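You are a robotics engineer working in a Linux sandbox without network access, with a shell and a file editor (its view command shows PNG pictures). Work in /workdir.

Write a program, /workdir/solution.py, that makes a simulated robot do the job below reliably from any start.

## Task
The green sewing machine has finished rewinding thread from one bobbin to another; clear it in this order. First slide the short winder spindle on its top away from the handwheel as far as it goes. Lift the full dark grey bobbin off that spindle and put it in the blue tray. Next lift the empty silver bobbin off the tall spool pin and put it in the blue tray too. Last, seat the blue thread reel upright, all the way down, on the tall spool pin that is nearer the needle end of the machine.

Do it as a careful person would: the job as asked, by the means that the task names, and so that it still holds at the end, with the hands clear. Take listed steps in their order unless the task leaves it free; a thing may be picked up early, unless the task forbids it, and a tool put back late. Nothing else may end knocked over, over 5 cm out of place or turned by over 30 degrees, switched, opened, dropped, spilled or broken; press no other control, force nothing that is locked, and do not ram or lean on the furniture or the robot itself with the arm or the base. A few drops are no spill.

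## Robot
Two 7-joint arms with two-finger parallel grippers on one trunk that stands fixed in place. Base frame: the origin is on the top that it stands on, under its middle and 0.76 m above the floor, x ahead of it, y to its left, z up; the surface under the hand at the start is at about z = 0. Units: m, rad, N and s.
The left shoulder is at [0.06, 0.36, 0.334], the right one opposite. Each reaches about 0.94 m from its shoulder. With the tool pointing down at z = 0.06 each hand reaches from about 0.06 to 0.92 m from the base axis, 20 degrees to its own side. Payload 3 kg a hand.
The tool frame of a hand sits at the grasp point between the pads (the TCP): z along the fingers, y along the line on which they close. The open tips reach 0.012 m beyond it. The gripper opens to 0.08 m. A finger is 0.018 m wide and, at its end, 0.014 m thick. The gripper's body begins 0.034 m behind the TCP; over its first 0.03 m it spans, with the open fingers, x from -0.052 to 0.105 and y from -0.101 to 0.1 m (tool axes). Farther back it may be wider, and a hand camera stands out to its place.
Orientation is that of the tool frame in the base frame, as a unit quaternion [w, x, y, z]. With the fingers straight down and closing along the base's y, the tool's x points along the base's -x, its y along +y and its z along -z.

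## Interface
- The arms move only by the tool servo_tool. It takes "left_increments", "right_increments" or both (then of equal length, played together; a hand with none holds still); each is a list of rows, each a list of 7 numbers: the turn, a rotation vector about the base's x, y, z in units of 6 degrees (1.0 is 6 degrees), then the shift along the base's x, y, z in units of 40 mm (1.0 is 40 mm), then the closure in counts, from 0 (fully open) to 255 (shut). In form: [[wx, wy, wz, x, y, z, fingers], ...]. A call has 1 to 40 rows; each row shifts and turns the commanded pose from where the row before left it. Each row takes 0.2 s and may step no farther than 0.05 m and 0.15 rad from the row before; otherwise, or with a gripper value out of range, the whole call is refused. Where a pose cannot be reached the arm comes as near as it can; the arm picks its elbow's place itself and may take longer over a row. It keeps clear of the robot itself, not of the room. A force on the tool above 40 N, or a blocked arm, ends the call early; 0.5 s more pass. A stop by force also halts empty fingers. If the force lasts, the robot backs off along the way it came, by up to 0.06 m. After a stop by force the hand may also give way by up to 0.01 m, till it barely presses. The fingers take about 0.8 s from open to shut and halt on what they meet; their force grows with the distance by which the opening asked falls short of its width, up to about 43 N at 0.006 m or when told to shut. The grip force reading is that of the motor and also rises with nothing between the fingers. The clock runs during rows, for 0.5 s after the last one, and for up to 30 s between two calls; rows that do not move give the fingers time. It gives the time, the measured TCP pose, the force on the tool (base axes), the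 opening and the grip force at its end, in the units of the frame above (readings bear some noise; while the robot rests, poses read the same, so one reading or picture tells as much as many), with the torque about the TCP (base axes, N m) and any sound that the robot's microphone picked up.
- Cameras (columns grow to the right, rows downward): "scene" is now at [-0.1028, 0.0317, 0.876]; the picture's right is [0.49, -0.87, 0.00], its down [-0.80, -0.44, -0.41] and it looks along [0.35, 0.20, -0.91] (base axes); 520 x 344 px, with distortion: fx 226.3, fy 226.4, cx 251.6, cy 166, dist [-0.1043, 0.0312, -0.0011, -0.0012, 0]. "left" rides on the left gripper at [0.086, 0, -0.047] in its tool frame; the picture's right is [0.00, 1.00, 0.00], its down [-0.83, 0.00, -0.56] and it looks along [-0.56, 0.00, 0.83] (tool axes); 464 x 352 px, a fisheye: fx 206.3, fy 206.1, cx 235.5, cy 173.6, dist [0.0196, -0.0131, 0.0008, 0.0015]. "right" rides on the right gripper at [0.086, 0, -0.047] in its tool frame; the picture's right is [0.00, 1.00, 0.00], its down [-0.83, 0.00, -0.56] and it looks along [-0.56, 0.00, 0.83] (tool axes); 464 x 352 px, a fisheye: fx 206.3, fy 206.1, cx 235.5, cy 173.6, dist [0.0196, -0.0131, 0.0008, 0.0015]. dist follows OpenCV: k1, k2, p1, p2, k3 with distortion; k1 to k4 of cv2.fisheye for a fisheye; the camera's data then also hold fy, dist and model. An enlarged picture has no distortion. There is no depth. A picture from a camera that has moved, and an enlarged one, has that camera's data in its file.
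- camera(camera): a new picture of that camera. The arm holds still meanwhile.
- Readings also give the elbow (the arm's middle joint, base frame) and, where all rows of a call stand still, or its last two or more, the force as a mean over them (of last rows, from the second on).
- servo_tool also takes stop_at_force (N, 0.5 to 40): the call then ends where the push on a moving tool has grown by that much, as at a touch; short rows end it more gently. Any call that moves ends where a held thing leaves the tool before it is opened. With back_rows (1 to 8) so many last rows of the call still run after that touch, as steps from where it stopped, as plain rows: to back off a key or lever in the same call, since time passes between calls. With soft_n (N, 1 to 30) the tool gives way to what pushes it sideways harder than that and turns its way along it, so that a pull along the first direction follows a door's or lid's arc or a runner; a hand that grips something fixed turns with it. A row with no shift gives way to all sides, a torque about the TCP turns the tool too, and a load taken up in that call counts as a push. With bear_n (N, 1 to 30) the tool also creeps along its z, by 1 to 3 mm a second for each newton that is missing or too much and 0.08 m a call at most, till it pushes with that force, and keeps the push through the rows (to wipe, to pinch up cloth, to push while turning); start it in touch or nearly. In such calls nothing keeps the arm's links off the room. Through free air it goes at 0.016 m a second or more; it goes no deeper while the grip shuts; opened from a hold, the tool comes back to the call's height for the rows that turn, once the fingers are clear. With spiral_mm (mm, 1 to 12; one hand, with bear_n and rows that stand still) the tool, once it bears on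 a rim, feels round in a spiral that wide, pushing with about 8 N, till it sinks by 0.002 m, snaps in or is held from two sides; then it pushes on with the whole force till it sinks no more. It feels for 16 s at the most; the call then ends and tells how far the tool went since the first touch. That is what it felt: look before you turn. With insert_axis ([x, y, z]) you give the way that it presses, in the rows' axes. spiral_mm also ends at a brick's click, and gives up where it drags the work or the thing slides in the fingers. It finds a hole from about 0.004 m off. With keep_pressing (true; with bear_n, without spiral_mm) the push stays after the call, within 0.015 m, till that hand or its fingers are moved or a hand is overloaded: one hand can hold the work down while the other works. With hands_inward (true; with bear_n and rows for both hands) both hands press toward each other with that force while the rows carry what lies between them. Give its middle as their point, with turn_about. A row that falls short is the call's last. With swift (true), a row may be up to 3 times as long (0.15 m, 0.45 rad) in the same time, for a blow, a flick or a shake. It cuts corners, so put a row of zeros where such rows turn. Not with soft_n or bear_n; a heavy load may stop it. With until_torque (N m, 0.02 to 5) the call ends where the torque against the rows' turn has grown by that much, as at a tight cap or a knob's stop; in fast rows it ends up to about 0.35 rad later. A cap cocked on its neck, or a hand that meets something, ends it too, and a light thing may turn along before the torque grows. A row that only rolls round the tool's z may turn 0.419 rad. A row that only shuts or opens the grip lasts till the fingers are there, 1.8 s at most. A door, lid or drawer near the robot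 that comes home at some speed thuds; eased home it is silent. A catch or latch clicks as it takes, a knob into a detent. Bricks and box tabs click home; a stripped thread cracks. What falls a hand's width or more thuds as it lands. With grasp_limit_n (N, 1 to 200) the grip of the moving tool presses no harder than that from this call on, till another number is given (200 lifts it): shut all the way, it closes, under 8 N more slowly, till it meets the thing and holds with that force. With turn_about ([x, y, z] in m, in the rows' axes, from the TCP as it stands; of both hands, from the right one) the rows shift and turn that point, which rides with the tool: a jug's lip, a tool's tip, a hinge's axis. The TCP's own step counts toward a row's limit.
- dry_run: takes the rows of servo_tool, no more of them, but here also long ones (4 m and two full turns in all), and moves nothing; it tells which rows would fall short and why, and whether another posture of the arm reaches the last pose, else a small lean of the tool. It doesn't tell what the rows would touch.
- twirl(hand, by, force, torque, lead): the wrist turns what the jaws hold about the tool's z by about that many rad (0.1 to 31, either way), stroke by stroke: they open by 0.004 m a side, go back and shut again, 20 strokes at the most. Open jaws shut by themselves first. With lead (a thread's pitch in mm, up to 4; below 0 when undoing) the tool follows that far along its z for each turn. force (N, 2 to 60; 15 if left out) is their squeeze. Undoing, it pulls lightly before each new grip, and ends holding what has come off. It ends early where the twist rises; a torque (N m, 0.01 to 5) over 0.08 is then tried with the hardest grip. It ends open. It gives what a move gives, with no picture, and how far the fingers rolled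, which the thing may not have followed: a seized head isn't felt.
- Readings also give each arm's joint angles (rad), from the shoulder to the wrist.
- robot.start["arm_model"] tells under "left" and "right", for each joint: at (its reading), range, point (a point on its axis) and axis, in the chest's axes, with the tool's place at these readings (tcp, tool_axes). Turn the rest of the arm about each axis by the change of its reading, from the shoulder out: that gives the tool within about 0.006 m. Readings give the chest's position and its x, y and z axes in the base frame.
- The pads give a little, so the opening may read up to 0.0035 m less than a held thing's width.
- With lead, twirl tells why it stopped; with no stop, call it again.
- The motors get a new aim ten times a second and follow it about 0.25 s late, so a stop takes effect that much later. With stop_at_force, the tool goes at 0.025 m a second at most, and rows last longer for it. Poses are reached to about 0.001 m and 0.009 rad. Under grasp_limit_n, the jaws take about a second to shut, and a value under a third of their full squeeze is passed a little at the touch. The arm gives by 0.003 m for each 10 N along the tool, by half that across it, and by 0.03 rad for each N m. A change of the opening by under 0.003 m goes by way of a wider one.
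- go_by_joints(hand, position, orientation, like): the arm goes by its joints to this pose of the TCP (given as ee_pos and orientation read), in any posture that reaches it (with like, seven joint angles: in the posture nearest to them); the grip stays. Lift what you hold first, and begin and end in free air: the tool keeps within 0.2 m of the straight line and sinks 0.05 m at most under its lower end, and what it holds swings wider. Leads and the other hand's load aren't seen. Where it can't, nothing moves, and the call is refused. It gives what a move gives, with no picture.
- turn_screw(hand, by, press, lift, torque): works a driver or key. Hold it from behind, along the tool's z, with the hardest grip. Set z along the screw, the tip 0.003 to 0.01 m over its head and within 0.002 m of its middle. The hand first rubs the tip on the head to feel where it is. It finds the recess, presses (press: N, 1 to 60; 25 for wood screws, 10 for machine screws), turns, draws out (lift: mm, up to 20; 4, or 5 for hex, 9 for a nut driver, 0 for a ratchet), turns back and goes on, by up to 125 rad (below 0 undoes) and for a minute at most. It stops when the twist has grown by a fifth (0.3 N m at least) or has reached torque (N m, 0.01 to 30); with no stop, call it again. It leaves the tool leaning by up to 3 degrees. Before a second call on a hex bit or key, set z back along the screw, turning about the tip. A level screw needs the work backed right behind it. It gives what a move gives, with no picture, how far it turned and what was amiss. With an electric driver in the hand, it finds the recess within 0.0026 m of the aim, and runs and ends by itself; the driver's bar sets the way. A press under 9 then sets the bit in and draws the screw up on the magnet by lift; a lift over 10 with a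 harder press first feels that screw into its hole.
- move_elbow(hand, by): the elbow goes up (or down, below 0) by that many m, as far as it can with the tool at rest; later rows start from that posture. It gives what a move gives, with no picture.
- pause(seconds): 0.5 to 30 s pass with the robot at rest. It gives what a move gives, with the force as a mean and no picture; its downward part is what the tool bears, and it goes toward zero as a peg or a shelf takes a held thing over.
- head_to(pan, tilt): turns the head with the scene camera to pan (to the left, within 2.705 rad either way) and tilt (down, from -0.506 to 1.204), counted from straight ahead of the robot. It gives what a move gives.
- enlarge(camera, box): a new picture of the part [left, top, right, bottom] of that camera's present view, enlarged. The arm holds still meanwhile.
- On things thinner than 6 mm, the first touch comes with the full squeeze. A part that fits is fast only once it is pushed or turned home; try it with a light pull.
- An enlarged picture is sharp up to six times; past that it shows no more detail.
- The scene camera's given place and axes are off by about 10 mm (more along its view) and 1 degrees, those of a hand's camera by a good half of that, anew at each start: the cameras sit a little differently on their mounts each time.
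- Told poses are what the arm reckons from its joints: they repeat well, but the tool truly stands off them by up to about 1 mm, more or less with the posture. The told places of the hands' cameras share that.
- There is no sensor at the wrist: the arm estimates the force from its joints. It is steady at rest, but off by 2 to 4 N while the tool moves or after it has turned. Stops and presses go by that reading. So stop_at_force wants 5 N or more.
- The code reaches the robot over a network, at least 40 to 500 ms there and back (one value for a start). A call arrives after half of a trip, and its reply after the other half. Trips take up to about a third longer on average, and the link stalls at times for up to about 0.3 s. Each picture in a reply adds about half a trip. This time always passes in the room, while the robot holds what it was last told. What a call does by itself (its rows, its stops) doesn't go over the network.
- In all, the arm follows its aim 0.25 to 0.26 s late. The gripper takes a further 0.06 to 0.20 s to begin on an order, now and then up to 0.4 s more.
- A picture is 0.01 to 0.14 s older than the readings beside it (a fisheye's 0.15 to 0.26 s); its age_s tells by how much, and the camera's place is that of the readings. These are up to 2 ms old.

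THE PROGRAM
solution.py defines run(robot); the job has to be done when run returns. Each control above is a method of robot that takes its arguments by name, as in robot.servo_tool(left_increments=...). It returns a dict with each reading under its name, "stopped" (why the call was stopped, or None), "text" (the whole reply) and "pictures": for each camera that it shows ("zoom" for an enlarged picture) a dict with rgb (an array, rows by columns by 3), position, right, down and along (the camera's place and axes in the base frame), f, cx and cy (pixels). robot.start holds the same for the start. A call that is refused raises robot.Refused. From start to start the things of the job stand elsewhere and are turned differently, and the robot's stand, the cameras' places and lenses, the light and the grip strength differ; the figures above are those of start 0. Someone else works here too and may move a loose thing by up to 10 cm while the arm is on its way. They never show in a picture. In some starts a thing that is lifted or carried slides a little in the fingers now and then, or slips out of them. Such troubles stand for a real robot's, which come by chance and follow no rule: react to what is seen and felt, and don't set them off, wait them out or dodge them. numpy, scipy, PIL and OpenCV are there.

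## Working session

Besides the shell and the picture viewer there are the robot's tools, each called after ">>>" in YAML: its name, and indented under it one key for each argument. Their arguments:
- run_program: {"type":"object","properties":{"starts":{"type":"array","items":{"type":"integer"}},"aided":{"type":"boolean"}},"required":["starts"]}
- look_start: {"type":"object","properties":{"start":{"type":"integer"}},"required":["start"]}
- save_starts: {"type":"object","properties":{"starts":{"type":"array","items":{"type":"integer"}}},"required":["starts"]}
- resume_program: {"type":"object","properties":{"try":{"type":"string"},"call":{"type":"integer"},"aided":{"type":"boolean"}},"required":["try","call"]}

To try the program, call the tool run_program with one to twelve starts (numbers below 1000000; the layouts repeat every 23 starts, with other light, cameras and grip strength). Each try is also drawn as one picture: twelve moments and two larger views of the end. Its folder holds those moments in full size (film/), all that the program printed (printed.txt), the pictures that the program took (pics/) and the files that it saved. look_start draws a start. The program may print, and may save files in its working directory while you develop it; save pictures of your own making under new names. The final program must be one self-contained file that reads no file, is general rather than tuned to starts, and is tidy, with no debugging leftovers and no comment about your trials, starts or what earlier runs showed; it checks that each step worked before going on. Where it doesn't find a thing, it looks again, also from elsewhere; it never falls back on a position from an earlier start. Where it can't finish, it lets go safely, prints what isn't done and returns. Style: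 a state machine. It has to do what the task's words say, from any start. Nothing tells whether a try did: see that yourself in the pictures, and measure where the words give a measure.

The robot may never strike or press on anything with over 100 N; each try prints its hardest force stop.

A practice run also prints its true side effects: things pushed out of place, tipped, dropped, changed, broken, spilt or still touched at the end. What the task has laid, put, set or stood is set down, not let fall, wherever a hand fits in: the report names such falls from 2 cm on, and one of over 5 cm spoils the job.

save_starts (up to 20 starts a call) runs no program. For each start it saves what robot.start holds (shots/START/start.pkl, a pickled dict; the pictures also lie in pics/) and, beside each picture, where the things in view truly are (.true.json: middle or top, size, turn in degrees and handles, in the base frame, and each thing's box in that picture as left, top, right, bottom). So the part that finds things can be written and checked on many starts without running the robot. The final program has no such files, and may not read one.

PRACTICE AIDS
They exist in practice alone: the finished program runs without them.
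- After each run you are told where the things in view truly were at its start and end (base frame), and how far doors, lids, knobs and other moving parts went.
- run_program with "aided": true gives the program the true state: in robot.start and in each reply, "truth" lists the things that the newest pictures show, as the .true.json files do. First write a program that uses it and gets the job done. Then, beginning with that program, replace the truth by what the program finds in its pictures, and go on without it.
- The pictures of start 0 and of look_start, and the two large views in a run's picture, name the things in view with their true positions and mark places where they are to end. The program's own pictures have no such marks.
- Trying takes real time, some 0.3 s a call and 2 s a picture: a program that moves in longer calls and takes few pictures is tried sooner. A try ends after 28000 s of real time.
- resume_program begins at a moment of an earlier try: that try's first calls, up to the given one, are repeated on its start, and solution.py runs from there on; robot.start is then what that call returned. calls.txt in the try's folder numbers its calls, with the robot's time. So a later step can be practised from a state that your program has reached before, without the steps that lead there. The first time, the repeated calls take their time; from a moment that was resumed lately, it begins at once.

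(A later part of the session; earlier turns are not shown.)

>>> run_program:
  starts: [4000,4001,4002,4003,4004,4005,4006,4007,4008,4009,4010,4011]

```text
start 4000: the program ran to its end; ended at 323 s after 164 calls; force stops 0; side effects: none; picture: runs/072_start4000/film.png
truly, at the start (base frame, m): bobbin middle [0.312, 0.229, 0.287], turned 0.0 degrees; blue bobbin tray top [0.18, 0.07, 0.003], turned 85.0 degrees; empty bobbin middle [0.34, 0.402, 0.285], turned 0.0 degrees; thread reel middle [0.064, 0.063, 0.028], turned 131.0 degrees; green sewing machine left spool pin top [0.34, 0.402, 0.279], turned -90.0 degrees; green sewing machine carry grip middle [0.318, 0.338, 0.28], turned to -0.0 degrees (shut 0.0, open 90.0); green sewing machine tension dial middle [0.265, 0.433, 0.228], turned to 60.0 degrees (shut 0.0, open 180.0); green sewing machine stitch length slider middle [0.264, 0.279, 0.223], slid to 0.022 (shut 0.0, open 0.033); green sewing machine presser foot lever middle [0.383, 0.492, 0.151], turned to 70.0 degrees (shut 0.0, open 70.0); green sewing machine handwheel middle [0.32, 0.187, 0.218], turned to -0.0 degrees (shut 0.0, open 360.0); green sewing machine middle [0.317, 0.386, 0.172], turned -90.0 degrees; green sewing machine presser foot middle [0.31, 0.494, 0.111], slid to 0.007 (shut 0.0, open 0.007)
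truly, at the end (base frame, m): bobbin middle [0.196, 0.051, 0.01], turned 85.0 degrees; blue bobbin tray top [0.18, 0.07, 0.003], turned 85.0 degrees; empty bobbin middle [0.18, 0.086, 0.01], turned -24.0 degrees; thread reel middle [0.34, 0.402, 0.307], turned 75.0 degrees; green sewing machine left spool pin top [0.34, 0.402, 0.279], turned -90.0 degrees; green sewing machine presser foot lever middle [0.383, 0.492, 0.151], turned to 69.8 degrees (shut 0.0, open 70.0); green sewing machine carry grip middle [0.318, 0.337, 0.28], turned to -0.0 degrees (shut 0.0, open 90.0); lid middle [0.515, 0.69, 0.069], turned -90.0 degrees; green sewing machine tension dial middle [0.265, 0.433, 0.228], turned to 60.0 degrees (shut 0.0, open 180.0); green sewing machine needle bar middle [0.297, 0.49, 0.131], slid to 0.0005 (shut 0.0, open 0.028); button jar middle [0.515, 0.69, 0.037], turned -90.0 degrees; green sewing machine presser foot middle [0.31, 0.494, 0.111], slid to 0.007 (shut 0.0, open 0.007)
truly, parts that move: green sewing machine carry grip turns from 0 (shut) to 90 (open) degrees: -0 at the start, -0 to -0 on the way, -0 at the end; green sewing machine tension dial turns from 0 (shut) to 180 (open) degrees: 60 at the start, 60 to 60 on the way, 60 at the end; green sewing machine stitch length slider slides from 0 (shut) to 33 (open) mm: 22 at the start, 22 to 22 on the way, 22 at the end; green sewing machine presser foot lever turns from 0 (shut) to 70 (open) degrees: 70 at the start, 69.8 to 70 on the way, 69.8 at the end; green sewing machine handwheel turns from 0 (shut) to 360 (open) degrees: -0 at the start, -0 to -0 on the way, -0 at the end; green sewing machine presser foot slides from 0 (shut) to 7 (open) mm: 7 at the start, 7 to 7 on the way,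 7 at the end; green sewing machine stitch dial turns from 0 (shut) to 250 (open) degrees: 0 at the start, 0 to 0 on the way, 0 at the end; green sewing machine reverse lever slides from 0 (shut) to 12 (open) mm: -0 at the start, -0 to -0 on the way, -0 at the end
done: slide the winder spindle to its stop
done: put the full bobbin in the tray
done: put the empty bobbin in the tray
done: seat the thread reel on its spool pin

start 4001: the program ran to its end; ended at 298 s after 169 calls; force stops 0; side effects: none; picture: runs/072_start4001/film.png
truly, at the start (base frame, m): bobbin middle [0.362, 0.179, 0.287], turned 0.0 degrees; blue bobbin tray top [0.23, 0.02, 0.003], turned 85.0 degrees; empty bobbin middle [0.39, 0.352, 0.285], turned 0.0 degrees; thread reel middle [0.137, 0.172, 0.028], turned -7.0 degrees; green sewing machine left spool pin top [0.39, 0.352, 0.279], turned -90.0 degrees; green sewing machine carry grip middle [0.368, 0.288, 0.28], turned to -0.0 degrees (shut 0.0, open 90.0); green sewing machine tension dial middle [0.315, 0.383, 0.228], turned to 60.0 degrees (shut 0.0, open 180.0); green sewing machine handwheel middle [0.37, 0.137, 0.218], turned to -0.0 degrees (shut 0.0, open 360.0); green sewing machine stitch length slider middle [0.314, 0.229, 0.223], slid to 0.022 (shut 0.0, open 0.033)
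truly, at the end (base frame, m): bobbin middle [0.246, 0.001, 0.01], turned 86.0 degrees; blue bobbin tray top [0.23, 0.02, 0.003], turned 85.0 degrees; empty bobbin middle [0.225, 0.036, 0.01], turned 165.0 degrees; thread reel middle [0.389, 0.352, 0.307], turned 32.0 degrees; green sewing machine left spool pin top [0.39, 0.352, 0.279], turned -90.0 degrees; green sewing machine presser foot lever middle [0.433, 0.442, 0.151], turned to 69.8 degrees (shut 0.0, open 70.0); lid middle [0.565, 0.64, 0.069], turned -90.0 degrees; green sewing machine tension dial middle [0.315, 0.383, 0.228], turned to 60.0 degrees (shut 0.0, open 180.0); green sewing machine carry grip middle [0.368, 0.288, 0.28], turned to -0.0 degrees (shut 0.0, open 90.0); thread cone middle [0.485, 0.67, 0.048], turned 0.0 degrees; button jar middle [0.565, 0.64, 0.037], turned -90.0 degrees; green sewing machine presser foot middle [0.36, 0.444, 0.111], slid to 0.007 (shut 0.0, open 0.007)
truly, parts that move: green sewing machine carry grip turns from 0 (shut) to 90 (open) degrees: -0 at the start, -0 to -0 on the way, -0 at the end; green sewing machine tension dial turns from 0 (shut) to 180 (open) degrees: 60 at the start, 60 to 60 on the way, 60 at the end; green sewing machine handwheel turns from 0 (shut) to 360 (open) degrees: -0 at the start, -0 to -0 on the way, -0 at the end; green sewing machine stitch length slider slides from 0 (shut) to 33 (open) mm: 22 at the start, 22 to 22 on the way, 22 at the end; green sewing machine presser foot slides from 0 (shut) to 7 (open) mm: 7 at the start, 7 to 7 on the way, 7 at the end; green sewing machine stitch dial turns from 0 (shut) to 250 (open) degrees: 0 at the start, 0 to 0 on the way, 0 at the end; green sewing machine reverse lever slides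 from 0 (shut) to 12 (open) mm: -0 at the start, -0 to -0 on the way, -0 at the end; green sewing machine bobbin cover slides from 0 (shut) to 27 (open) mm: 0 at the start, 0 to 0 on the way, 0 at the end
done: slide the winder spindle to its stop
done: put the full bobbin in the tray
done: put the empty bobbin in the tray
take_reel: the reel is no longer where it was
done: seat the thread reel on its spool pin

start 4002: the program ran to its end; ended at 301 s after 163 calls; force stops 0; side effects: none; picture: runs/072_start4002/film.png
truly, at the start (base frame, m): bobbin middle [0.362, 0.179, 0.287], turned 0.0 degrees; blue bobbin tray top [0.23, 0.02, 0.003], turned 85.0 degrees; empty bobbin middle [0.39, 0.352, 0.285], turned 0.0 degrees; thread reel middle [-0.037, 0.205, 0.028], turned 20.0 degrees; green sewing machine left spool pin top [0.39, 0.352, 0.279], turned -90.0 degrees; green sewing machine carry grip middle [0.368, 0.288, 0.28], turned to -0.0 degrees (shut 0.0, open 90.0); green sewing machine tension dial middle [0.315, 0.383, 0.228], turned to 60.0 degrees (shut 0.0, open 180.0); green sewing machine handwheel middle [0.37, 0.137, 0.218], turned to -0.0 degrees (shut 0.0, open 360.0); green sewing machine stitch length slider middle [0.314, 0.229, 0.223], slid to 0.022 (shut 0.0, open 0.033); green sewing machine presser foot lever middle [0.433, 0.442, 0.151], turned to 70.0 degrees (shut 0.0, open 70.0)
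truly, at the end (base frame, m): bobbin middle [0.247, 0.001, 0.01], turned 85.0 degrees; blue bobbin tray top [0.23, 0.02, 0.003], turned 85.0 degrees; empty bobbin middle [0.226, 0.037, 0.01], turned 165.0 degrees; thread reel middle [0.39, 0.353, 0.307], turned 37.0 degrees; green sewing machine left spool pin top [0.39, 0.352, 0.279], turned -90.0 degrees; green sewing machine presser foot lever middle [0.433, 0.442, 0.151], turned to 69.8 degrees (shut 0.0, open 70.0); lid middle [0.565, 0.64, 0.069], turned -90.0 degrees; green sewing machine tension dial middle [0.316, 0.383, 0.228], turned to 60.0 degrees (shut 0.0, open 180.0); green sewing machine carry grip middle [0.368, 0.288, 0.28], turned to -0.0 degrees (shut 0.0, open 90.0); thread cone middle [0.485, 0.67, 0.048], turned 0.0 degrees; button jar middle [0.565, 0.64, 0.037], turned -90.0 degrees; green sewing machine presser foot middle [0.36, 0.444, 0.111], slid to 0.007 (shut 0.0, open 0.007)
truly, parts that move: green sewing machine carry grip turns from 0 (shut) to 90 (open) degrees: -0 at the start, -0 to -0 on the way, -0 at the end; green sewing machine tension dial turns from 0 (shut) to 180 (open) degrees: 60 at the start, 60 to 60 on the way, 60 at the end; green sewing machine handwheel turns from 0 (shut) to 360 (open) degrees: -0 at the start, -0 to -0 on the way, 0 at the end; green sewing machine stitch length slider slides from 0 (shut) to 33 (open) mm: 22 at the start, 22 to 22 on the way, 22 at the end; green sewing machine presser foot lever turns from 0 (shut) to 70 (open) degrees: 70 at the start, 69.8 to 70 on the way, 69.8 at the end; green sewing machine presser foot slides from 0 (shut) to 7 (open) mm: 7 at the start, 7 to 7 on the way, 7 at the end; green sewing machine stitch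 dial turns from 0 (shut) to 250 (open) degrees: 0 at the start, 0 to 0 on the way, 0 at the end; green sewing machine bobbin cover slides from 0 (shut) to 27 (open) mm: 0 at the start, 0 to 0 on the way, 0 at the end
done: slide the winder spindle to its stop
done: put the full bobbin in the tray
done: put the empty bobbin in the tray
done: seat the thread reel on its spool pin

start 4003: the program ran to its end; ended at 228 s after 149 calls; force stops 0; side effects: none; picture: runs/072_start4003/film.png
truly, at the start (base frame, m): bobbin middle [0.362, 0.179, 0.287], turned 0.0 degrees; blue bobbin tray top [0.23, 0.02, 0.003], turned 85.0 degrees; empty bobbin middle [0.39, 0.352, 0.285], turned 0.0 degrees; thread reel middle [0.312, 0.087, 0.028], turned 102.0 degrees; green sewing machine left spool pin top [0.39, 0.352, 0.279], turned -90.0 degrees; green sewing machine carry grip middle [0.368, 0.288, 0.28], turned to -0.0 degrees (shut 0.0, open 90.0); green sewing machine handwheel middle [0.37, 0.137, 0.218], turned to -0.0 degrees (shut 0.0, open 360.0); green sewing machine tension dial middle [0.315, 0.383, 0.228], turned to 60.0 degrees (shut 0.0, open 180.0); green sewing machine stitch length slider middle [0.314, 0.229, 0.223], slid to 0.022 (shut 0.0, open 0.033)
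truly, at the end (base frame, m): bobbin middle [0.224, 0.039, 0.01], turned -83.0 degrees; blue bobbin tray top [0.23, 0.02, 0.003], turned 85.0 degrees; empty bobbin middle [0.24, 0.0, 0.01], turned 16.0 degrees; thread reel middle [0.39, 0.352, 0.307], turned -67.0 degrees; green sewing machine left spool pin top [0.39, 0.352, 0.279], turned -90.0 degrees; green sewing machine presser foot lever middle [0.433, 0.442, 0.151], turned to 69.8 degrees (shut 0.0, open 70.0); lid middle [0.565, 0.64, 0.069], turned -90.0 degrees; green sewing machine tension dial middle [0.315, 0.383, 0.228], turned to 60.0 degrees (shut 0.0, open 180.0); green sewing machine carry grip middle [0.368, 0.288, 0.28], turned to -0.0 degrees (shut 0.0, open 90.0); thread cone middle [0.485, 0.67, 0.048], turned 0.0 degrees; button jar middle [0.565, 0.64, 0.037], turned -90.0 degrees; green sewing machine presser foot middle [0.36, 0.444, 0.111], slid to 0.007 (shut 0.0, open 0.007)
truly, parts that move: green sewing machine carry grip turns from 0 (shut) to 90 (open) degrees: -0 at the start, -0 to -0 on the way, -0 at the end; green sewing machine handwheel turns from 0 (shut) to 360 (open) degrees: -0 at the start, -0 to -0 on the way, -0 at the end; green sewing machine tension dial turns from 0 (shut) to 180 (open) degrees: 60 at the start, 60 to 60 on the way, 60 at the end; green sewing machine stitch length slider slides from 0 (shut) to 33 (open) mm: 22 at the start, 22 to 22 on the way, 22 at the end; green sewing machine presser foot slides from 0 (shut) to 7 (open) mm: 7 at the start, 7 to 7 on the way, 7 at the end; green sewing machine stitch dial turns from 0 (shut) to 250 (open) degrees: 0 at the start, 0 to 0 on the way, 0 at the end; green sewing machine bobbin cover slides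 from 0 (shut) to 27 (open) mm: 0 at the start, 0 to 0 on the way, 0 at the end; green sewing machine reverse lever slides from 0 (shut) to 12 (open) mm: -0 at the start, -0 to -0 on the way, -0 at the end
done: slide the winder spindle to its stop
done: put the full bobbin in the tray
done: put the empty bobbin in the tray
done: seat the thread reel on its spool pin

start 4004: the program ran to its end; ended at 527 s after 294 calls; force stops 0; side effects: none; picture: runs/072_start4004/film.png
truly, at the start (base frame, m): bobbin middle [0.362, 0.129, 0.287], turned 0.0 degrees; blue bobbin tray top [0.23, -0.03, 0.003], turned 85.0 degrees; empty bobbin middle [0.39, 0.302, 0.285], turned 0.0 degrees; thread reel middle [0.243, 0.238, 0.028], turned -73.0 degrees; green sewing machine left spool pin top [0.39, 0.302, 0.279], turned -90.0 degrees; green sewing machine carry grip middle [0.368, 0.238, 0.28], turned to -0.0 degrees (shut 0.0, open 90.0); green sewing machine handwheel middle [0.37, 0.087, 0.218], turned to -0.0 degrees (shut 0.0, open 360.0); green sewing machine stitch length slider middle [0.314, 0.179, 0.223], slid to 0.022 (shut 0.0, open 0.033); green sewing machine stitch dial middle [0.31, 0.174, 0.135], turned to 0.0 degrees (shut 0.0, open 250.0); green sewing machine tension dial middle [0.315, 0.333, 0.228], turned to 60.0 degrees (shut 0.0, open 180.0); green sewing machine reverse lever middle [0.309, 0.118, 0.102], slid to -0.0 (shut 0.0, open 0.012); green sewing machine middle [0.367, 0.286, 0.172], turned -90.0 degrees
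truly, at the end (base frame, m): green sewing machine bobbin winder middle [0.362, 0.14, 0.278], slid to 0.0 (shut 0.0, open 0.011); bobbin middle [0.246, -0.05, 0.01], turned 108.0 degrees; blue bobbin tray top [0.23, -0.03, 0.003], turned 85.0 degrees; empty bobbin middle [0.231, -0.014, 0.01], turned 0.0 degrees; thread reel middle [0.39, 0.302, 0.307], turned 121.0 degrees; green sewing machine left spool pin top [0.39, 0.302, 0.279], turned -90.0 degrees; lid middle [0.565, 0.59, 0.069], turned -90.0 degrees; green sewing machine presser foot lever middle [0.433, 0.392, 0.151], turned to 69.8 degrees (shut 0.0, open 70.0); thread cone middle [0.485, 0.62, 0.048], turned 0.0 degrees; button jar middle [0.565, 0.59, 0.037], turned -90.0 degrees; green sewing machine tension dial middle [0.315, 0.333, 0.228], turned to 60.0 degrees (shut 0.0, open 180.0); green sewing machine carry grip middle [0.368, 0.238, 0.28], turned to -0.0 degrees (shut 0.0, open 90.0); thread reel middle [0.545, 0.71, 0.028], turned 0.0 degrees
truly, parts that move: green sewing machine carry grip turns from 0 (shut) to 90 (open) degrees: -0 at the start, -0 to -0 on the way, -0 at the end; green sewing machine handwheel turns from 0 (shut) to 360 (open) degrees: -0 at the start, -0 to -0 on the way, -0 at the end; green sewing machine stitch length slider slides from 0 (shut) to 33 (open) mm: 22 at the start, 22 to 22 on the way, 22 at the end; green sewing machine stitch dial turns from 0 (shut) to 250 (open) degrees: 0 at the start, 0 to 0 on the way, 0 at the end; green sewing machine tension dial turns from 0 (shut) to 180 (open) degrees: 60 at the start, 60 to 60 on the way, 60 at the end; green sewing machine reverse lever slides from 0 (shut) to 12 (open) mm: -0 at the start, -0 to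 -0 on the way, -0 at the end; green sewing machine presser foot lever turns from 0 (shut) to 70 (open) degrees: 70 at the start, 69.8 to 70 on the way, 69.8 at the end; green sewing machine presser foot slides from 0 (shut) to 7 (open) mm: 7 at the start, 7 to 7 on the way, 7 at the end
done: slide the winder spindle to its stop
done: put the full bobbin in the tray
done: put the empty bobbin in the tray
take_reel: the thread reel is no longer between the fingers
take_reel: the thread reel is no longer between the fingers
done: seat the thread reel on its spool pin

start 4005: the program ran to its end; ended at 249 s after 137 calls; force stops 0; side effects: none; picture: runs/072_start4005/film.png
truly, at the start (base frame, m): bobbin middle [0.312, 0.229, 0.287], turned 0.0 degrees; blue bobbin tray top [0.18, 0.07, 0.003], turned 85.0 degrees; empty bobbin middle [0.34, 0.402, 0.285], turned 0.0 degrees; thread reel middle [0.017, 0.162, 0.028], turned -81.0 degrees; green sewing machine left spool pin top [0.34, 0.402, 0.279], turned -90.0 degrees; green sewing machine carry grip middle [0.318, 0.338, 0.28], turned to -0.0 degrees (shut 0.0, open 90.0); green sewing machine tension dial middle [0.265, 0.433, 0.228], turned to 60.0 degrees (shut 0.0, open 180.0); green sewing machine handwheel middle [0.32, 0.187, 0.218], turned to -0.0 degrees (shut 0.0, open 360.0)
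truly, at the end (base frame, m): bobbin middle [0.196, 0.05, 0.01], turned 85.0 degrees; blue bobbin tray top [0.18, 0.07, 0.003], turned 85.0 degrees; empty bobbin middle [0.18, 0.087, 0.01], turned 0.0 degrees; thread reel middle [0.34, 0.402, 0.307], turned -24.0 degrees; green sewing machine left spool pin top [0.34, 0.402, 0.279], turned -90.0 degrees; green sewing machine presser foot lever middle [0.383, 0.492, 0.151], turned to 69.8 degrees (shut 0.0, open 70.0); green sewing machine carry grip middle [0.318, 0.338, 0.28], turned to -0.0 degrees (shut 0.0, open 90.0); lid middle [0.515, 0.69, 0.069], turned -90.0 degrees; green sewing machine tension dial middle [0.265, 0.433, 0.228], turned to 60.0 degrees (shut 0.0, open 180.0); button jar middle [0.515, 0.69, 0.037], turned -90.0 degrees; green sewing machine presser foot middle [0.31, 0.494, 0.111], slid to 0.007 (shut 0.0, open 0.007)
truly, parts that move: green sewing machine carry grip turns from 0 (shut) to 90 (open) degrees: -0 at the start, -0 to -0 on the way, -0 at the end; green sewing machine tension dial turns from 0 (shut) to 180 (open) degrees: 60 at the start, 60 to 60 on the way, 60 at the end; green sewing machine handwheel turns from 0 (shut) to 360 (open) degrees: -0 at the start, -0 to -0 on the way, 0 at the end; green sewing machine presser foot lever turns from 0 (shut) to 70 (open) degrees: 70 at the start, 69.8 to 70 on the way, 69.8 at the end; green sewing machine presser foot slides from 0 (shut) to 7 (open) mm: 7 at the start, 7 to 7 on the way, 7 at the end; green sewing machine stitch length slider slides from 0 (shut) to 33 (open) mm: 22 at the start, 22 to 22 on the way, 22 at the end; green sewing machine stitch dial turns from 0 (shut) to 250 (open) degrees: 0 at the start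, 0 to 0 on the way, 0 at the end; green sewing machine reverse lever slides from 0 (shut) to 12 (open) mm: -0 at the start, -0 to -0 on the way, -0 at the end
done: slide the winder spindle to its stop
done: put the full bobbin in the tray
done: put the empty bobbin in the tray
done: seat the thread reel on its spool pin

start 4006: the program ran to its end; ended at 219 s after 133 calls; force stops 0; side effects: none; picture: runs/072_start4006/film.png
truly, at the start (base frame, m): bobbin middle [0.362, 0.179, 0.287], turned 0.0 degrees; blue bobbin tray top [0.23, 0.02, 0.003], turned 85.0 degrees; empty bobbin middle [0.39, 0.352, 0.285], turned 0.0 degrees; thread reel middle [0.356, 0.073, 0.028], turned -147.0 degrees; green sewing machine left spool pin top [0.39, 0.352, 0.279], turned -90.0 degrees; green sewing machine carry grip middle [0.368, 0.288, 0.28], turned to -0.0 degrees (shut 0.0, open 90.0); green sewing machine tension dial middle [0.315, 0.383, 0.228], turned to 60.0 degrees (shut 0.0, open 180.0); green sewing machine stitch length slider middle [0.314, 0.229, 0.223], slid to 0.022 (shut 0.0, open 0.033); green sewing machine handwheel middle [0.37, 0.137, 0.218], turned to -0.0 degrees (shut 0.0, open 360.0); green sewing machine middle [0.367, 0.336, 0.172], turned -90.0 degrees
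truly, at the end (base frame, m): bobbin middle [0.249, 0.003, 0.01], turned 86.0 degrees; blue bobbin tray top [0.23, 0.02, 0.003], turned 85.0 degrees; empty bobbin middle [0.224, 0.037, 0.01], turned 129.0 degrees; thread reel middle [0.39, 0.352, 0.307], turned -12.0 degrees; green sewing machine left spool pin top [0.39, 0.352, 0.279], turned -90.0 degrees; green sewing machine presser foot lever middle [0.433, 0.442, 0.151], turned to 69.8 degrees (shut 0.0, open 70.0); lid middle [0.565, 0.64, 0.069], turned -90.0 degrees; green sewing machine tension dial middle [0.315, 0.383, 0.228], turned to 60.0 degrees (shut 0.0, open 180.0); green sewing machine carry grip middle [0.368, 0.288, 0.28], turned to -0.0 degrees (shut 0.0, open 90.0); thread cone middle [0.485, 0.67, 0.048], turned 0.0 degrees; button jar middle [0.565, 0.64, 0.037], turned -90.0 degrees
truly, parts that move: green sewing machine carry grip turns from 0 (shut) to 90 (open) degrees: -0 at the start, -0 to -0 on the way, -0 at the end; green sewing machine tension dial turns from 0 (shut) to 180 (open) degrees: 60 at the start, 60 to 60 on the way, 60 at the end; green sewing machine stitch length slider slides from 0 (shut) to 33 (open) mm: 22 at the start, 22 to 22 on the way, 22 at the end; green sewing machine handwheel turns from 0 (shut) to 360 (open) degrees: -0 at the start, -0 to -0 on the way, 0 at the end; green sewing machine stitch dial turns from 0 (shut) to 250 (open) degrees: 0 at the start, 0 to 0 on the way, 0 at the end; green sewing machine reverse lever slides from 0 (shut) to 12 (open) mm: -0 at the start, -0 to -0 on the way, -0 at the end; green sewing machine bobbin cover slides from 0 (shut) to 27 (open) mm: 0 at the start, 0 to 0 on the way, 0 at the end; green sewing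 machine bobbin winder slides from 0 (shut) to 11 (open) mm: 11 at the start, -0 to 11 on the way, 0 at the end
done: slide the winder spindle to its stop
done: put the full bobbin in the tray
done: put the empty bobbin in the tray
done: seat the thread reel on its spool pin

start 4007: the program ran to its end; ended at 352 s after 215 calls; force stops 0; side effects: none; picture: runs/072_start4007/film.png
truly, at the start (base frame, m): bobbin middle [0.362, 0.129, 0.287], turned 0.0 degrees; blue bobbin tray top [0.23, -0.03, 0.003], turned 85.0 degrees; empty bobbin middle [0.39, 0.302, 0.285], turned 0.0 degrees; thread reel middle [0.252, 0.097, 0.028], turned -129.0 degrees; green sewing machine left spool pin top [0.39, 0.302, 0.279], turned -90.0 degrees; green sewing machine carry grip middle [0.368, 0.238, 0.28], turned to -0.0 degrees (shut 0.0, open 90.0); green sewing machine tension dial middle [0.315, 0.333, 0.228], turned to 60.0 degrees (shut 0.0, open 180.0); green sewing machine handwheel middle [0.37, 0.087, 0.218], turned to -0.0 degrees (shut 0.0, open 360.0); green sewing machine presser foot lever middle [0.433, 0.392, 0.151], turned to 70.0 degrees (shut 0.0, open 70.0); green sewing machine stitch length slider middle [0.314, 0.179, 0.223], slid to 0.022 (shut 0.0, open 0.033)
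truly, at the end (base frame, m): green sewing machine bobbin winder middle [0.362, 0.14, 0.278], slid to 0.0 (shut 0.0, open 0.011); bobbin middle [0.25, -0.049, 0.01], turned 86.0 degrees; blue bobbin tray top [0.232, -0.031, 0.003], turned 85.0 degrees; empty bobbin middle [0.237, -0.016, 0.01], turned -7.0 degrees; thread reel middle [0.39, 0.302, 0.307], turned 67.0 degrees; green sewing machine left spool pin top [0.39, 0.302, 0.279], turned -90.0 degrees; lid middle [0.565, 0.59, 0.069], turned -90.0 degrees; green sewing machine presser foot lever middle [0.433, 0.392, 0.151], turned to 69.8 degrees (shut 0.0, open 70.0); thread cone middle [0.485, 0.62, 0.048], turned 0.0 degrees; button jar middle [0.565, 0.59, 0.037], turned -90.0 degrees; green sewing machine tension dial middle [0.315, 0.333, 0.228], turned to 60.0 degrees (shut 0.0, open 180.0); green sewing machine needle bar middle [0.347, 0.39, 0.131], slid to 0.0006 (shut 0.0, open 0.028); green sewing machine carry grip middle [0.368, 0.238, 0.28], turned to -0.0 degrees (shut 0.0, open 90.0); thread reel middle [0.545, 0.71, 0.028], turned 0.0 degrees
truly, parts that move: green sewing machine carry grip turns from 0 (shut) to 90 (open) degrees: -0 at the start, -0 to -0 on the way, -0 at the end; green sewing machine tension dial turns from 0 (shut) to 180 (open) degrees: 60 at the start, 60 to 60 on the way, 60 at the end; green sewing machine handwheel turns from 0 (shut) to 360 (open) degrees: -0 at the start, -0 to -0 on the way, -0 at the end; green sewing machine presser foot lever turns from 0 (shut) to 70 (open) degrees: 70 at the start, 69.8 to 70 on the way, 69.8 at the end; green sewing machine stitch length slider slides from 0 (shut) to 33 (open) mm: 22 at the start, 22 to 22 on the way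, 22 at the end; green sewing machine stitch dial turns from 0 (shut) to 250 (open) degrees: 0 at the start, 0 to 0 on the way, 0 at the end; green sewing machine presser foot slides from 0 (shut) to 7 (open) mm: 7 at the start, 7 to 7 on the way, 7 at the end; green sewing machine bobbin cover slides from 0 (shut) to 27 (open) mm: 0 at the start, 0 to 0 on the way, 0 at the end
done: slide the winder spindle to its stop
done: put the full bobbin in the tray
lift_bobbin: the empty bobbin is no longer between the fingers
done: put the empty bobbin in the tray
done: seat the thread reel on its spool pin

start 4008: the program ran to its end; ended at 222 s after 154 calls; force stops 0; side effects: none; picture: runs/072_start4008/film.png
truly, at the start (base frame, m): bobbin middle [0.362, 0.129, 0.287], turned 0.0 degrees; blue bobbin tray top [0.23, -0.03, 0.003], turned 85.0 degrees; empty bobbin middle [0.39, 0.302, 0.285], turned 0.0 degrees; thread reel middle [0.191, 0.078, 0.028], turned 143.0 degrees; green sewing machine left spool pin top [0.39, 0.302, 0.279], turned -90.0 degrees; green sewing machine carry grip middle [0.368, 0.238, 0.28], turned to -0.0 degrees (shut 0.0, open 90.0); green sewing machine tension dial middle [0.315, 0.333, 0.228], turned to 60.0 degrees (shut 0.0, open 180.0); green sewing machine handwheel middle [0.37, 0.087, 0.218], turned to -0.0 degrees (shut 0.0, open 360.0); green sewing machine stitch length slider middle [0.314, 0.179, 0.223], slid to 0.022 (shut 0.0, open 0.033)
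truly, at the end (base frame, m): bobbin middle [0.247, -0.049, 0.01], turned 43.0 degrees; blue bobbin tray top [0.23, -0.03, 0.003], turned 85.0 degrees; empty bobbin middle [0.232, -0.013, 0.01], turned -1.0 degrees; thread reel middle [0.39, 0.302, 0.307], turned 158.0 degrees; green sewing machine left spool pin top [0.39, 0.302, 0.279], turned -90.0 degrees; lid middle [0.565, 0.59, 0.069], turned -90.0 degrees; green sewing machine presser foot lever middle [0.433, 0.392, 0.151], turned to 69.9 degrees (shut 0.0, open 70.0); thread cone middle [0.485, 0.62, 0.048], turned 0.0 degrees; button jar middle [0.565, 0.59, 0.037], turned -90.0 degrees; green sewing machine tension dial middle [0.315, 0.333, 0.228], turned to 60.0 degrees (shut 0.0, open 180.0); green sewing machine carry grip middle [0.368, 0.238, 0.28], turned to -0.0 degrees (shut 0.0, open 90.0); thread reel middle [0.545, 0.71, 0.028], turned 0.0 degrees
truly, parts that move: green sewing machine carry grip turns from 0 (shut) to 90 (open) degrees: -0 at the start, -0 to -0 on the way, -0 at the end; green sewing machine tension dial turns from 0 (shut) to 180 (open) degrees: 60 at the start, 60 to 60 on the way, 60 at the end; green sewing machine handwheel turns from 0 (shut) to 360 (open) degrees: -0 at the start, -0 to -0 on the way, 0 at the end; green sewing machine stitch length slider slides from 0 (shut) to 33 (open) mm: 22 at the start, 22 to 22 on the way, 22 at the end; green sewing machine stitch dial turns from 0 (shut) to 250 (open) degrees: 0 at the start, 0 to 0 on the way, 0 at the end; green sewing machine reverse lever slides from 0 (shut) to 12 (open) mm: -0 at the start, -0 to -0 on the way, -0 at the end; green sewing machine bobbin cover slides from 0 (shut) to 27 (open) mm: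 0 at the start, 0 to 0 on the way, 0 at the end; green sewing machine bobbin winder slides from 0 (shut) to 11 (open) mm: 11 at the start, -0 to 11 on the way, -0 at the end
done: slide the winder spindle to its stop
done: put the full bobbin in the tray
done: put the empty bobbin in the tray
done: seat the thread reel on its spool pin

start 4009: the program ran to its end; ended at 221 s after 140 calls; force stops 0; side effects: none; picture: runs/072_start4009/film.png
truly, at the start (base frame, m): bobbin middle [0.362, 0.229, 0.287], turned 0.0 degrees; blue bobbin tray top [0.23, 0.07, 0.003], turned 85.0 degrees; empty bobbin middle [0.39, 0.402, 0.285], turned 0.0 degrees; thread reel middle [0.203, 0.194, 0.028], turned -51.0 degrees; green sewing machine left spool pin top [0.39, 0.402, 0.279], turned -90.0 degrees; green sewing machine carry grip middle [0.368, 0.338, 0.28], turned to -0.0 degrees (shut 0.0, open 90.0); green sewing machine tension dial middle [0.315, 0.433, 0.228], turned to 60.0 degrees (shut 0.0, open 180.0); green sewing machine handwheel middle [0.37, 0.187, 0.218], turned to -0.0 degrees (shut 0.0, open 360.0); green sewing machine stitch length slider middle [0.314, 0.279, 0.223], slid to 0.022 (shut 0.0, open 0.033); green sewing machine presser foot lever middle [0.433, 0.492, 0.151], turned to 70.0 degrees (shut 0.0, open 70.0)
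truly, at the end (base frame, m): bobbin middle [0.243, 0.049, 0.01], turned 85.0 degrees; blue bobbin tray top [0.23, 0.07, 0.003], turned 85.0 degrees; empty bobbin middle [0.23, 0.087, 0.01], turned -25.0 degrees; thread reel middle [0.39, 0.402, 0.307], turned 46.0 degrees; green sewing machine left spool pin top [0.39, 0.402, 0.279], turned -90.0 degrees; green sewing machine presser foot lever middle [0.433, 0.492, 0.151], turned to 69.8 degrees (shut 0.0, open 70.0); green sewing machine carry grip middle [0.368, 0.338, 0.28], turned to -0.0 degrees (shut 0.0, open 90.0); green sewing machine tension dial middle [0.315, 0.433, 0.228], turned to 60.0 degrees (shut 0.0, open 180.0); lid middle [0.565, 0.69, 0.069], turned -90.0 degrees; green sewing machine needle bar middle [0.347, 0.49, 0.131], slid to 0.0007 (shut 0.0, open 0.028); green sewing machine presser foot middle [0.36, 0.494, 0.111], slid to 0.007 (shut 0.0, open 0.007); button jar middle [0.565, 0.69, 0.037], turned -90.0 degrees; thread cone middle [0.485, 0.72, 0.048], turned 0.0 degrees; green sewing machine middle [0.367, 0.386, 0.172], turned -90.0 degrees
truly, parts that move: green sewing machine carry grip turns from 0 (shut) to 90 (open) degrees: -0 at the start, -0 to -0 on the way, -0 at the end; green sewing machine tension dial turns from 0 (shut) to 180 (open) degrees: 60 at the start, 60 to 60 on the way, 60 at the end; green sewing machine handwheel turns from 0 (shut) to 360 (open) degrees: -0 at the start, -0 to -0 on the way, -0 at the end; green sewing machine stitch length slider slides from 0 (shut) to 33 (open) mm: 22 at the start, 22 to 22 on the way, 22 at the end; green sewing machine presser foot lever turns from 0 (shut) to 70 (open) degrees: 70 at the start, 69.8 to 70 on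 the way, 69.8 at the end; green sewing machine stitch dial turns from 0 (shut) to 250 (open) degrees: 0 at the start, 0 to 0 on the way, 0 at the end; green sewing machine reverse lever slides from 0 (shut) to 12 (open) mm: -0 at the start, -0 to -0 on the way, -0 at the end; green sewing machine bobbin cover slides from 0 (shut) to 27 (open) mm: 0 at the start, 0 to 0 on the way, 0 at the end
done: slide the winder spindle to its stop
done: put the full bobbin in the tray
done: put the empty bobbin in the tray
done: seat the thread reel on its spool pin

start 4010: the program ran to its end; ended at 223 s after 138 calls; force stops 0; side effects: none; picture: runs/072_start4010/film.png
truly, at the start (base frame, m): bobbin middle [0.362, 0.129, 0.287], turned 0.0 degrees; blue bobbin tray top [0.23, -0.03, 0.003], turned 85.0 degrees; empty bobbin middle [0.39, 0.302, 0.285], turned 0.0 degrees; thread reel middle [0.086, 0.093, 0.028], turned -35.0 degrees; green sewing machine left spool pin top [0.39, 0.302, 0.279], turned -90.0 degrees; green sewing machine carry grip middle [0.368, 0.238, 0.28], turned to -0.0 degrees (shut 0.0, open 90.0); green sewing machine handwheel middle [0.37, 0.087, 0.218], turned to -0.0 degrees (shut 0.0, open 360.0); green sewing machine tension dial middle [0.315, 0.333, 0.228], turned to 60.0 degrees (shut 0.0, open 180.0); green sewing machine stitch length slider middle [0.314, 0.179, 0.223], slid to 0.022 (shut 0.0, open 0.033); green sewing machine presser foot lever middle [0.433, 0.392, 0.151], turned to 70.0 degrees (shut 0.0, open 70.0); green sewing machine middle [0.367, 0.286, 0.172], turned -90.0 degrees
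truly, at the end (base frame, m): green sewing machine bobbin winder middle [0.362, 0.14, 0.278], slid to 0.0 (shut 0.0, open 0.011); bobbin middle [0.247, -0.051, 0.01], turned 86.0 degrees; blue bobbin tray top [0.23, -0.03, 0.003], turned 85.0 degrees; empty bobbin middle [0.231, -0.015, 0.01], turned -25.0 degrees; thread reel middle [0.39, 0.303, 0.307], turned -38.0 degrees; green sewing machine left spool pin top [0.39, 0.302, 0.279], turned -90.0 degrees; lid middle [0.565, 0.59, 0.069], turned -90.0 degrees; green sewing machine presser foot lever middle [0.433, 0.392, 0.151], turned to 69.8 degrees (shut 0.0, open 70.0); thread cone middle [0.485, 0.62, 0.048], turned 0.0 degrees; button jar middle [0.565, 0.59, 0.037], turned -90.0 degrees; green sewing machine tension dial middle [0.315, 0.333, 0.228], turned to 60.0 degrees (shut 0.0, open 180.0); green sewing machine needle bar middle [0.347, 0.39, 0.131], slid to 0.0005 (shut 0.0, open 0.028); green sewing machine carry grip middle [0.368, 0.238, 0.28], turned to -0.0 degrees (shut 0.0, open 90.0); thread reel middle [0.545, 0.71, 0.028], turned 0.0 degrees
truly, parts that move: green sewing machine carry grip turns from 0 (shut) to 90 (open) degrees: -0 at the start, -0 to -0 on the way, -0 at the end; green sewing machine handwheel turns from 0 (shut) to 360 (open) degrees: -0 at the start, -0 to -0 on the way, 0 at the end; green sewing machine tension dial turns from 0 (shut) to 180 (open) degrees: 60 at the start, 60 to 60 on the way, 60 at the end; green sewing machine stitch length slider slides from 0 (shut) to 33 (open) mm: 22 at the start, 22 to 22 on the way, 22 at the end; green sewing machine presser foot lever turns from 0 (shut) to 70 (open) degrees: 70 at the start, 69.8 to 70 on the way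, 69.8 at the end; green sewing machine presser foot slides from 0 (shut) to 7 (open) mm: 7 at the start, 7 to 7 on the way, 7 at the end; green sewing machine stitch dial turns from 0 (shut) to 250 (open) degrees: 0 at the start, 0 to 0 on the way, 0 at the end; green sewing machine reverse lever slides from 0 (shut) to 12 (open) mm: -0 at the start, -0 to -0 on the way, -0 at the end
done: slide the winder spindle to its stop
done: put the full bobbin in the tray
done: put the empty bobbin in the tray
done: seat the thread reel on its spool pin

start 4011: the program ran to its end; ended at 210 s after 139 calls; force stops 0; side effects: none; picture: runs/072_start4011/film.png
truly, at the start (base frame, m): bobbin middle [0.362, 0.279, 0.287], turned 0.0 degrees; blue bobbin tray top [0.23, 0.12, 0.003], turned 85.0 degrees; empty bobbin middle [0.39, 0.452, 0.285], turned 0.0 degrees; thread reel middle [0.044, 0.129, 0.028], turned -27.0 degrees; green sewing machine left spool pin top [0.39, 0.452, 0.279], turned -90.0 degrees; green sewing machine carry grip middle [0.368, 0.388, 0.28], turned to -0.0 degrees (shut 0.0, open 90.0); green sewing machine tension dial middle [0.315, 0.483, 0.228], turned to 60.0 degrees (shut 0.0, open 180.0); green sewing machine handwheel middle [0.37, 0.237, 0.218], turned to -0.0 degrees (shut 0.0, open 360.0); green sewing machine stitch length slider middle [0.314, 0.329, 0.223], slid to 0.022 (shut 0.0, open 0.033); green sewing machine run button middle [0.318, 0.483, 0.203], slid to -0.0 (shut 0.0, open 0.003)
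truly, at the end (base frame, m): bobbin middle [0.245, 0.1, 0.01], turned 85.0 degrees; blue bobbin tray top [0.23, 0.12, 0.003], turned 85.0 degrees; empty bobbin middle [0.231, 0.138, 0.01], turned -25.0 degrees; thread reel middle [0.39, 0.452, 0.307], turned -68.0 degrees; green sewing machine left spool pin top [0.39, 0.452, 0.279], turned -90.0 degrees; green sewing machine carry grip middle [0.368, 0.388, 0.28], turned to -0.0 degrees (shut 0.0, open 90.0); green sewing machine presser foot lever middle [0.433, 0.542, 0.151], turned to 69.9 degrees (shut 0.0, open 70.0); green sewing machine tension dial middle [0.315, 0.483, 0.228], turned to 60.0 degrees (shut 0.0, open 180.0); green sewing machine presser foot middle [0.36, 0.544, 0.111], slid to 0.007 (shut 0.0, open 0.007); lid middle [0.565, 0.74, 0.069], turned -90.0 degrees; green sewing machine middle [0.367, 0.436, 0.172], turned -90.0 degrees; green sewing machine feed dog middle [0.352, 0.542, 0.074], slid to 0.0 (shut -0.003, open 0.003)
truly, parts that move: green sewing machine carry grip turns from 0 (shut) to 90 (open) degrees: -0 at the start, -0 to -0 on the way, -0 at the end; green sewing machine tension dial turns from 0 (shut) to 180 (open) degrees: 60 at the start, 60 to 60 on the way, 60 at the end; green sewing machine handwheel turns from 0 (shut) to 360 (open) degrees: -0 at the start, -0 to -0 on the way, -0 at the end; green sewing machine stitch length slider slides from 0 (shut) to 33 (open) mm: 22 at the start, 22 to 22 on the way, 22 at the end; green sewing machine run button slides from 0 (shut) to 3 (open) mm: -0 at the start, -0 to -0 on the way, -0 at the end; green sewing machine stitch dial turns from 0 (shut) to 250 (open) degrees: 0 at the start, 0 to 0 on the way, 0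 at the end; green sewing machine reverse lever slides from 0 (shut) to 12 (open) mm: -0 at the start, -0 to -0 on the way, -0 at the end; green sewing machine bobbin cover slides from 0 (shut) to 27 (open) mm: 0 at the start, 0 to 0 on the way, 0 at the end
done: slide the winder spindle to its stop
done: put the full bobbin in the tray
done: put the empty bobbin in the tray
done: seat the thread reel on its spool pin
```

```bash
cd /workdir; cmp solution.py runs/072_start4011/solution.py && echo same; ls runs | tail -15; python3 dev/winder_end.py 'runs/072_*' 4000 4001 4002 4003 4005 4006 4009 4011; wc -l solution.py
```

```text
same
070_start3007
071_start3003
071_start3004
072_start4000
072_start4001
072_start4002
072_start4003
072_start4004
072_start4005
072_start4006
072_start4007
072_start4008
072_start4009
072_start4010
072_start4011
(400, 640, 3)
1866 solution.py
```

View /workdir/view/winder_end.png

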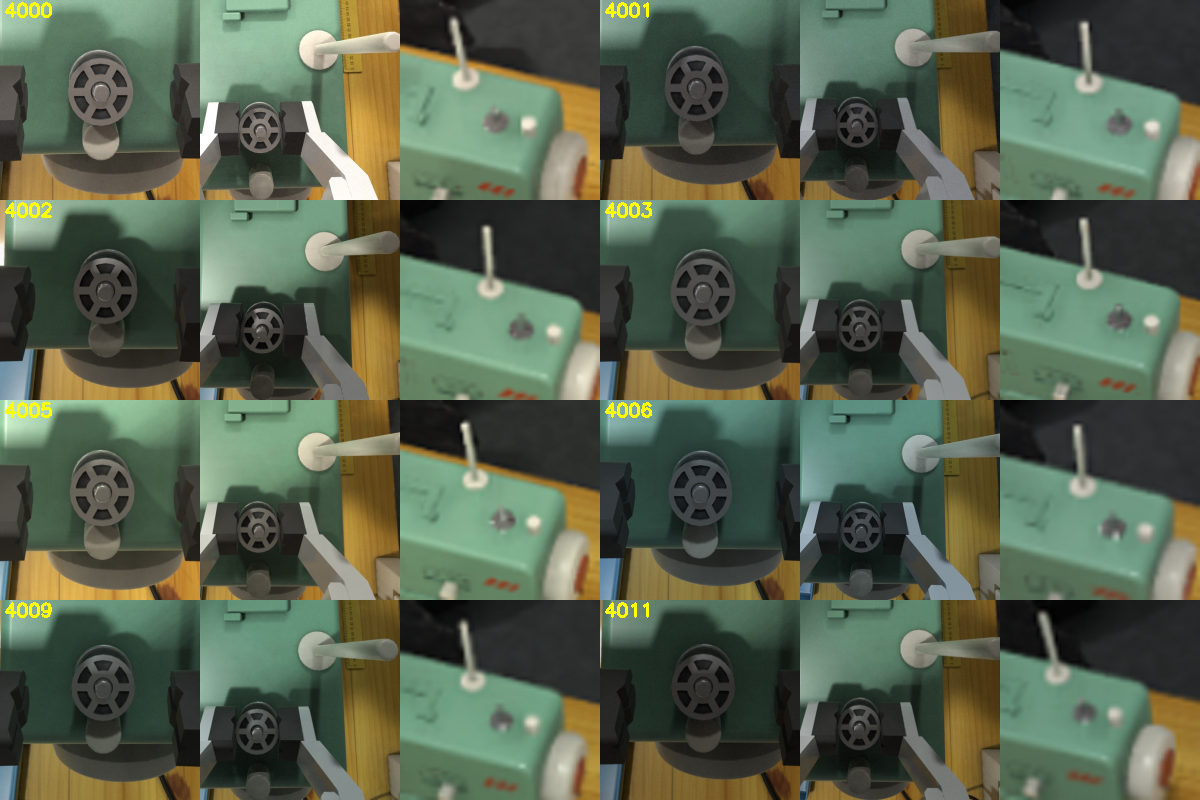

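```bash
cd /workdir; cat dev/winder_end.py; ls runs/072_start4004 runs/072_start4000; for s in 4000 4001 4002 4003 4004 4005 4006 4007 4008 4009 4010 4011; do echo "== $s"; cat runs/072_start$s/printed.txt; done
```

```text
import sys, glob, json, os, re, numpy as np, cv2
from PIL import Image
rows=[]
for d in sorted(glob.glob(sys.argv[1])):
    if len(sys.argv)>2 and not any(d.endswith(s) for s in sys.argv[2:]): continue
    calls=[l.split() for l in open(d+'/calls.txt') if l[0].isdigit()]
    zs=sorted(glob.glob(d+'/pics/*_zoom.png'))
    near=[z for z in zs if 0.3<json.load(open(z[:-4]+'.json'))['position'][2]<0.42]
    last=np.array(Image.open(sorted(glob.glob(d+'/film/*.png'))[-1]).convert('RGB'))
    hsv=cv2.cvtColor(last,cv2.COLOR_RGB2HSV)
    m=((hsv[...,0]>45)&(hsv[...,0]<80)&(hsv[...,1]>50)&(hsv[...,2]>60)).astype(np.uint8)
    n,lab,st,ce=cv2.connectedComponentsWithStats(cv2.morphologyEx(m,cv2.MORPH_CLOSE,np.ones((5,5))))
    x,y,w,h,_=st[1+st[1:,4].argmax()]
    s=int(w*.45); crop=last[max(y-5,0):max(y-5,0)+s, x+w-s+5:x+w+5]
    tiles=[cv2.resize(np.array(Image.open(z).convert('RGB')),(200,200),interpolation=cv2.INTER_AREA) for z in near[:2]]
    tiles.append(cv2.resize(crop,(200,200),interpolation=cv2.INTER_CUBIC))
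    t=np.hstack(tiles).copy(); cv2.putText(t,d.split('start')[1],(4,16),0,.6,(255,255,0),2); rows.append(t)
if len(rows)%2: rows.append(np.zeros_like(rows[0]))
Image.fromarray(np.vstack([np.hstack(rows[i:i+2]) for i in range(0,len(rows),2)])).save('view/winder_end.png')
print(last.shape)
runs/072_start4000:
calls.txt
film
film.png
pics
printed.txt
solution.py

runs/072_start4004:
calls.txt
film
film.png
pics
printed.txt
solution.py
== 4000
done: slide the winder spindle to its stop
done: put the full bobbin in the tray
done: put the empty bobbin in the tray
done: seat the thread reel on its spool pin
== 4001
done: slide the winder spindle to its stop
done: put the full bobbin in the tray
done: put the empty bobbin in the tray
take_reel: the reel is no longer where it was
done: seat the thread reel on its spool pin
== 4002
done: slide the winder spindle to its stop
done: put the full bobbin in the tray
done: put the empty bobbin in the tray
done: seat the thread reel on its spool pin
== 4003
done: slide the winder spindle to its stop
done: put the full bobbin in the tray
done: put the empty bobbin in the tray
done: seat the thread reel on its spool pin
== 4004
done: slide the winder spindle to its stop
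done: put the full bobbin in the tray
done: put the empty bobbin in the tray
take_reel: the thread reel is no longer between the fingers
take_reel: the thread reel is no longer between the fingers
done: seat the thread reel on its spool pin
== 4005
done: slide the winder spindle to its stop
done: put the full bobbin in the tray
done: put the empty bobbin in the tray
done: seat the thread reel on its spool pin
== 4006
done: slide the winder spindle to its stop
done: put the full bobbin in the tray
done: put the empty bobbin in the tray
done: seat the thread reel on its spool pin
== 4007
done: slide the winder spindle to its stop
done: put the full bobbin in the tray
lift_bobbin: the empty bobbin is no longer between the fingers
done: put the empty bobbin in the tray
done: seat the thread reel on its spool pin
== 4008
done: slide the winder spindle to its stop
done: put the full bobbin in the tray
done: put the empty bobbin in the tray
done: seat the thread reel on its spool pin
== 4009
done: slide the winder spindle to its stop
done: put the full bobbin in the tray
done: put the empty bobbin in the tray
done: seat the thread reel on its spool pin
== 4010
done: slide the winder spindle to its stop
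done: put the full bobbin in the tray
done: put the empty bobbin in the tray
done: seat the thread reel on its spool pin
== 4011
done: slide the winder spindle to its stop
done: put the full bobbin in the tray
done: put the empty bobbin in the tray
done: seat the thread reel on its spool pin
```

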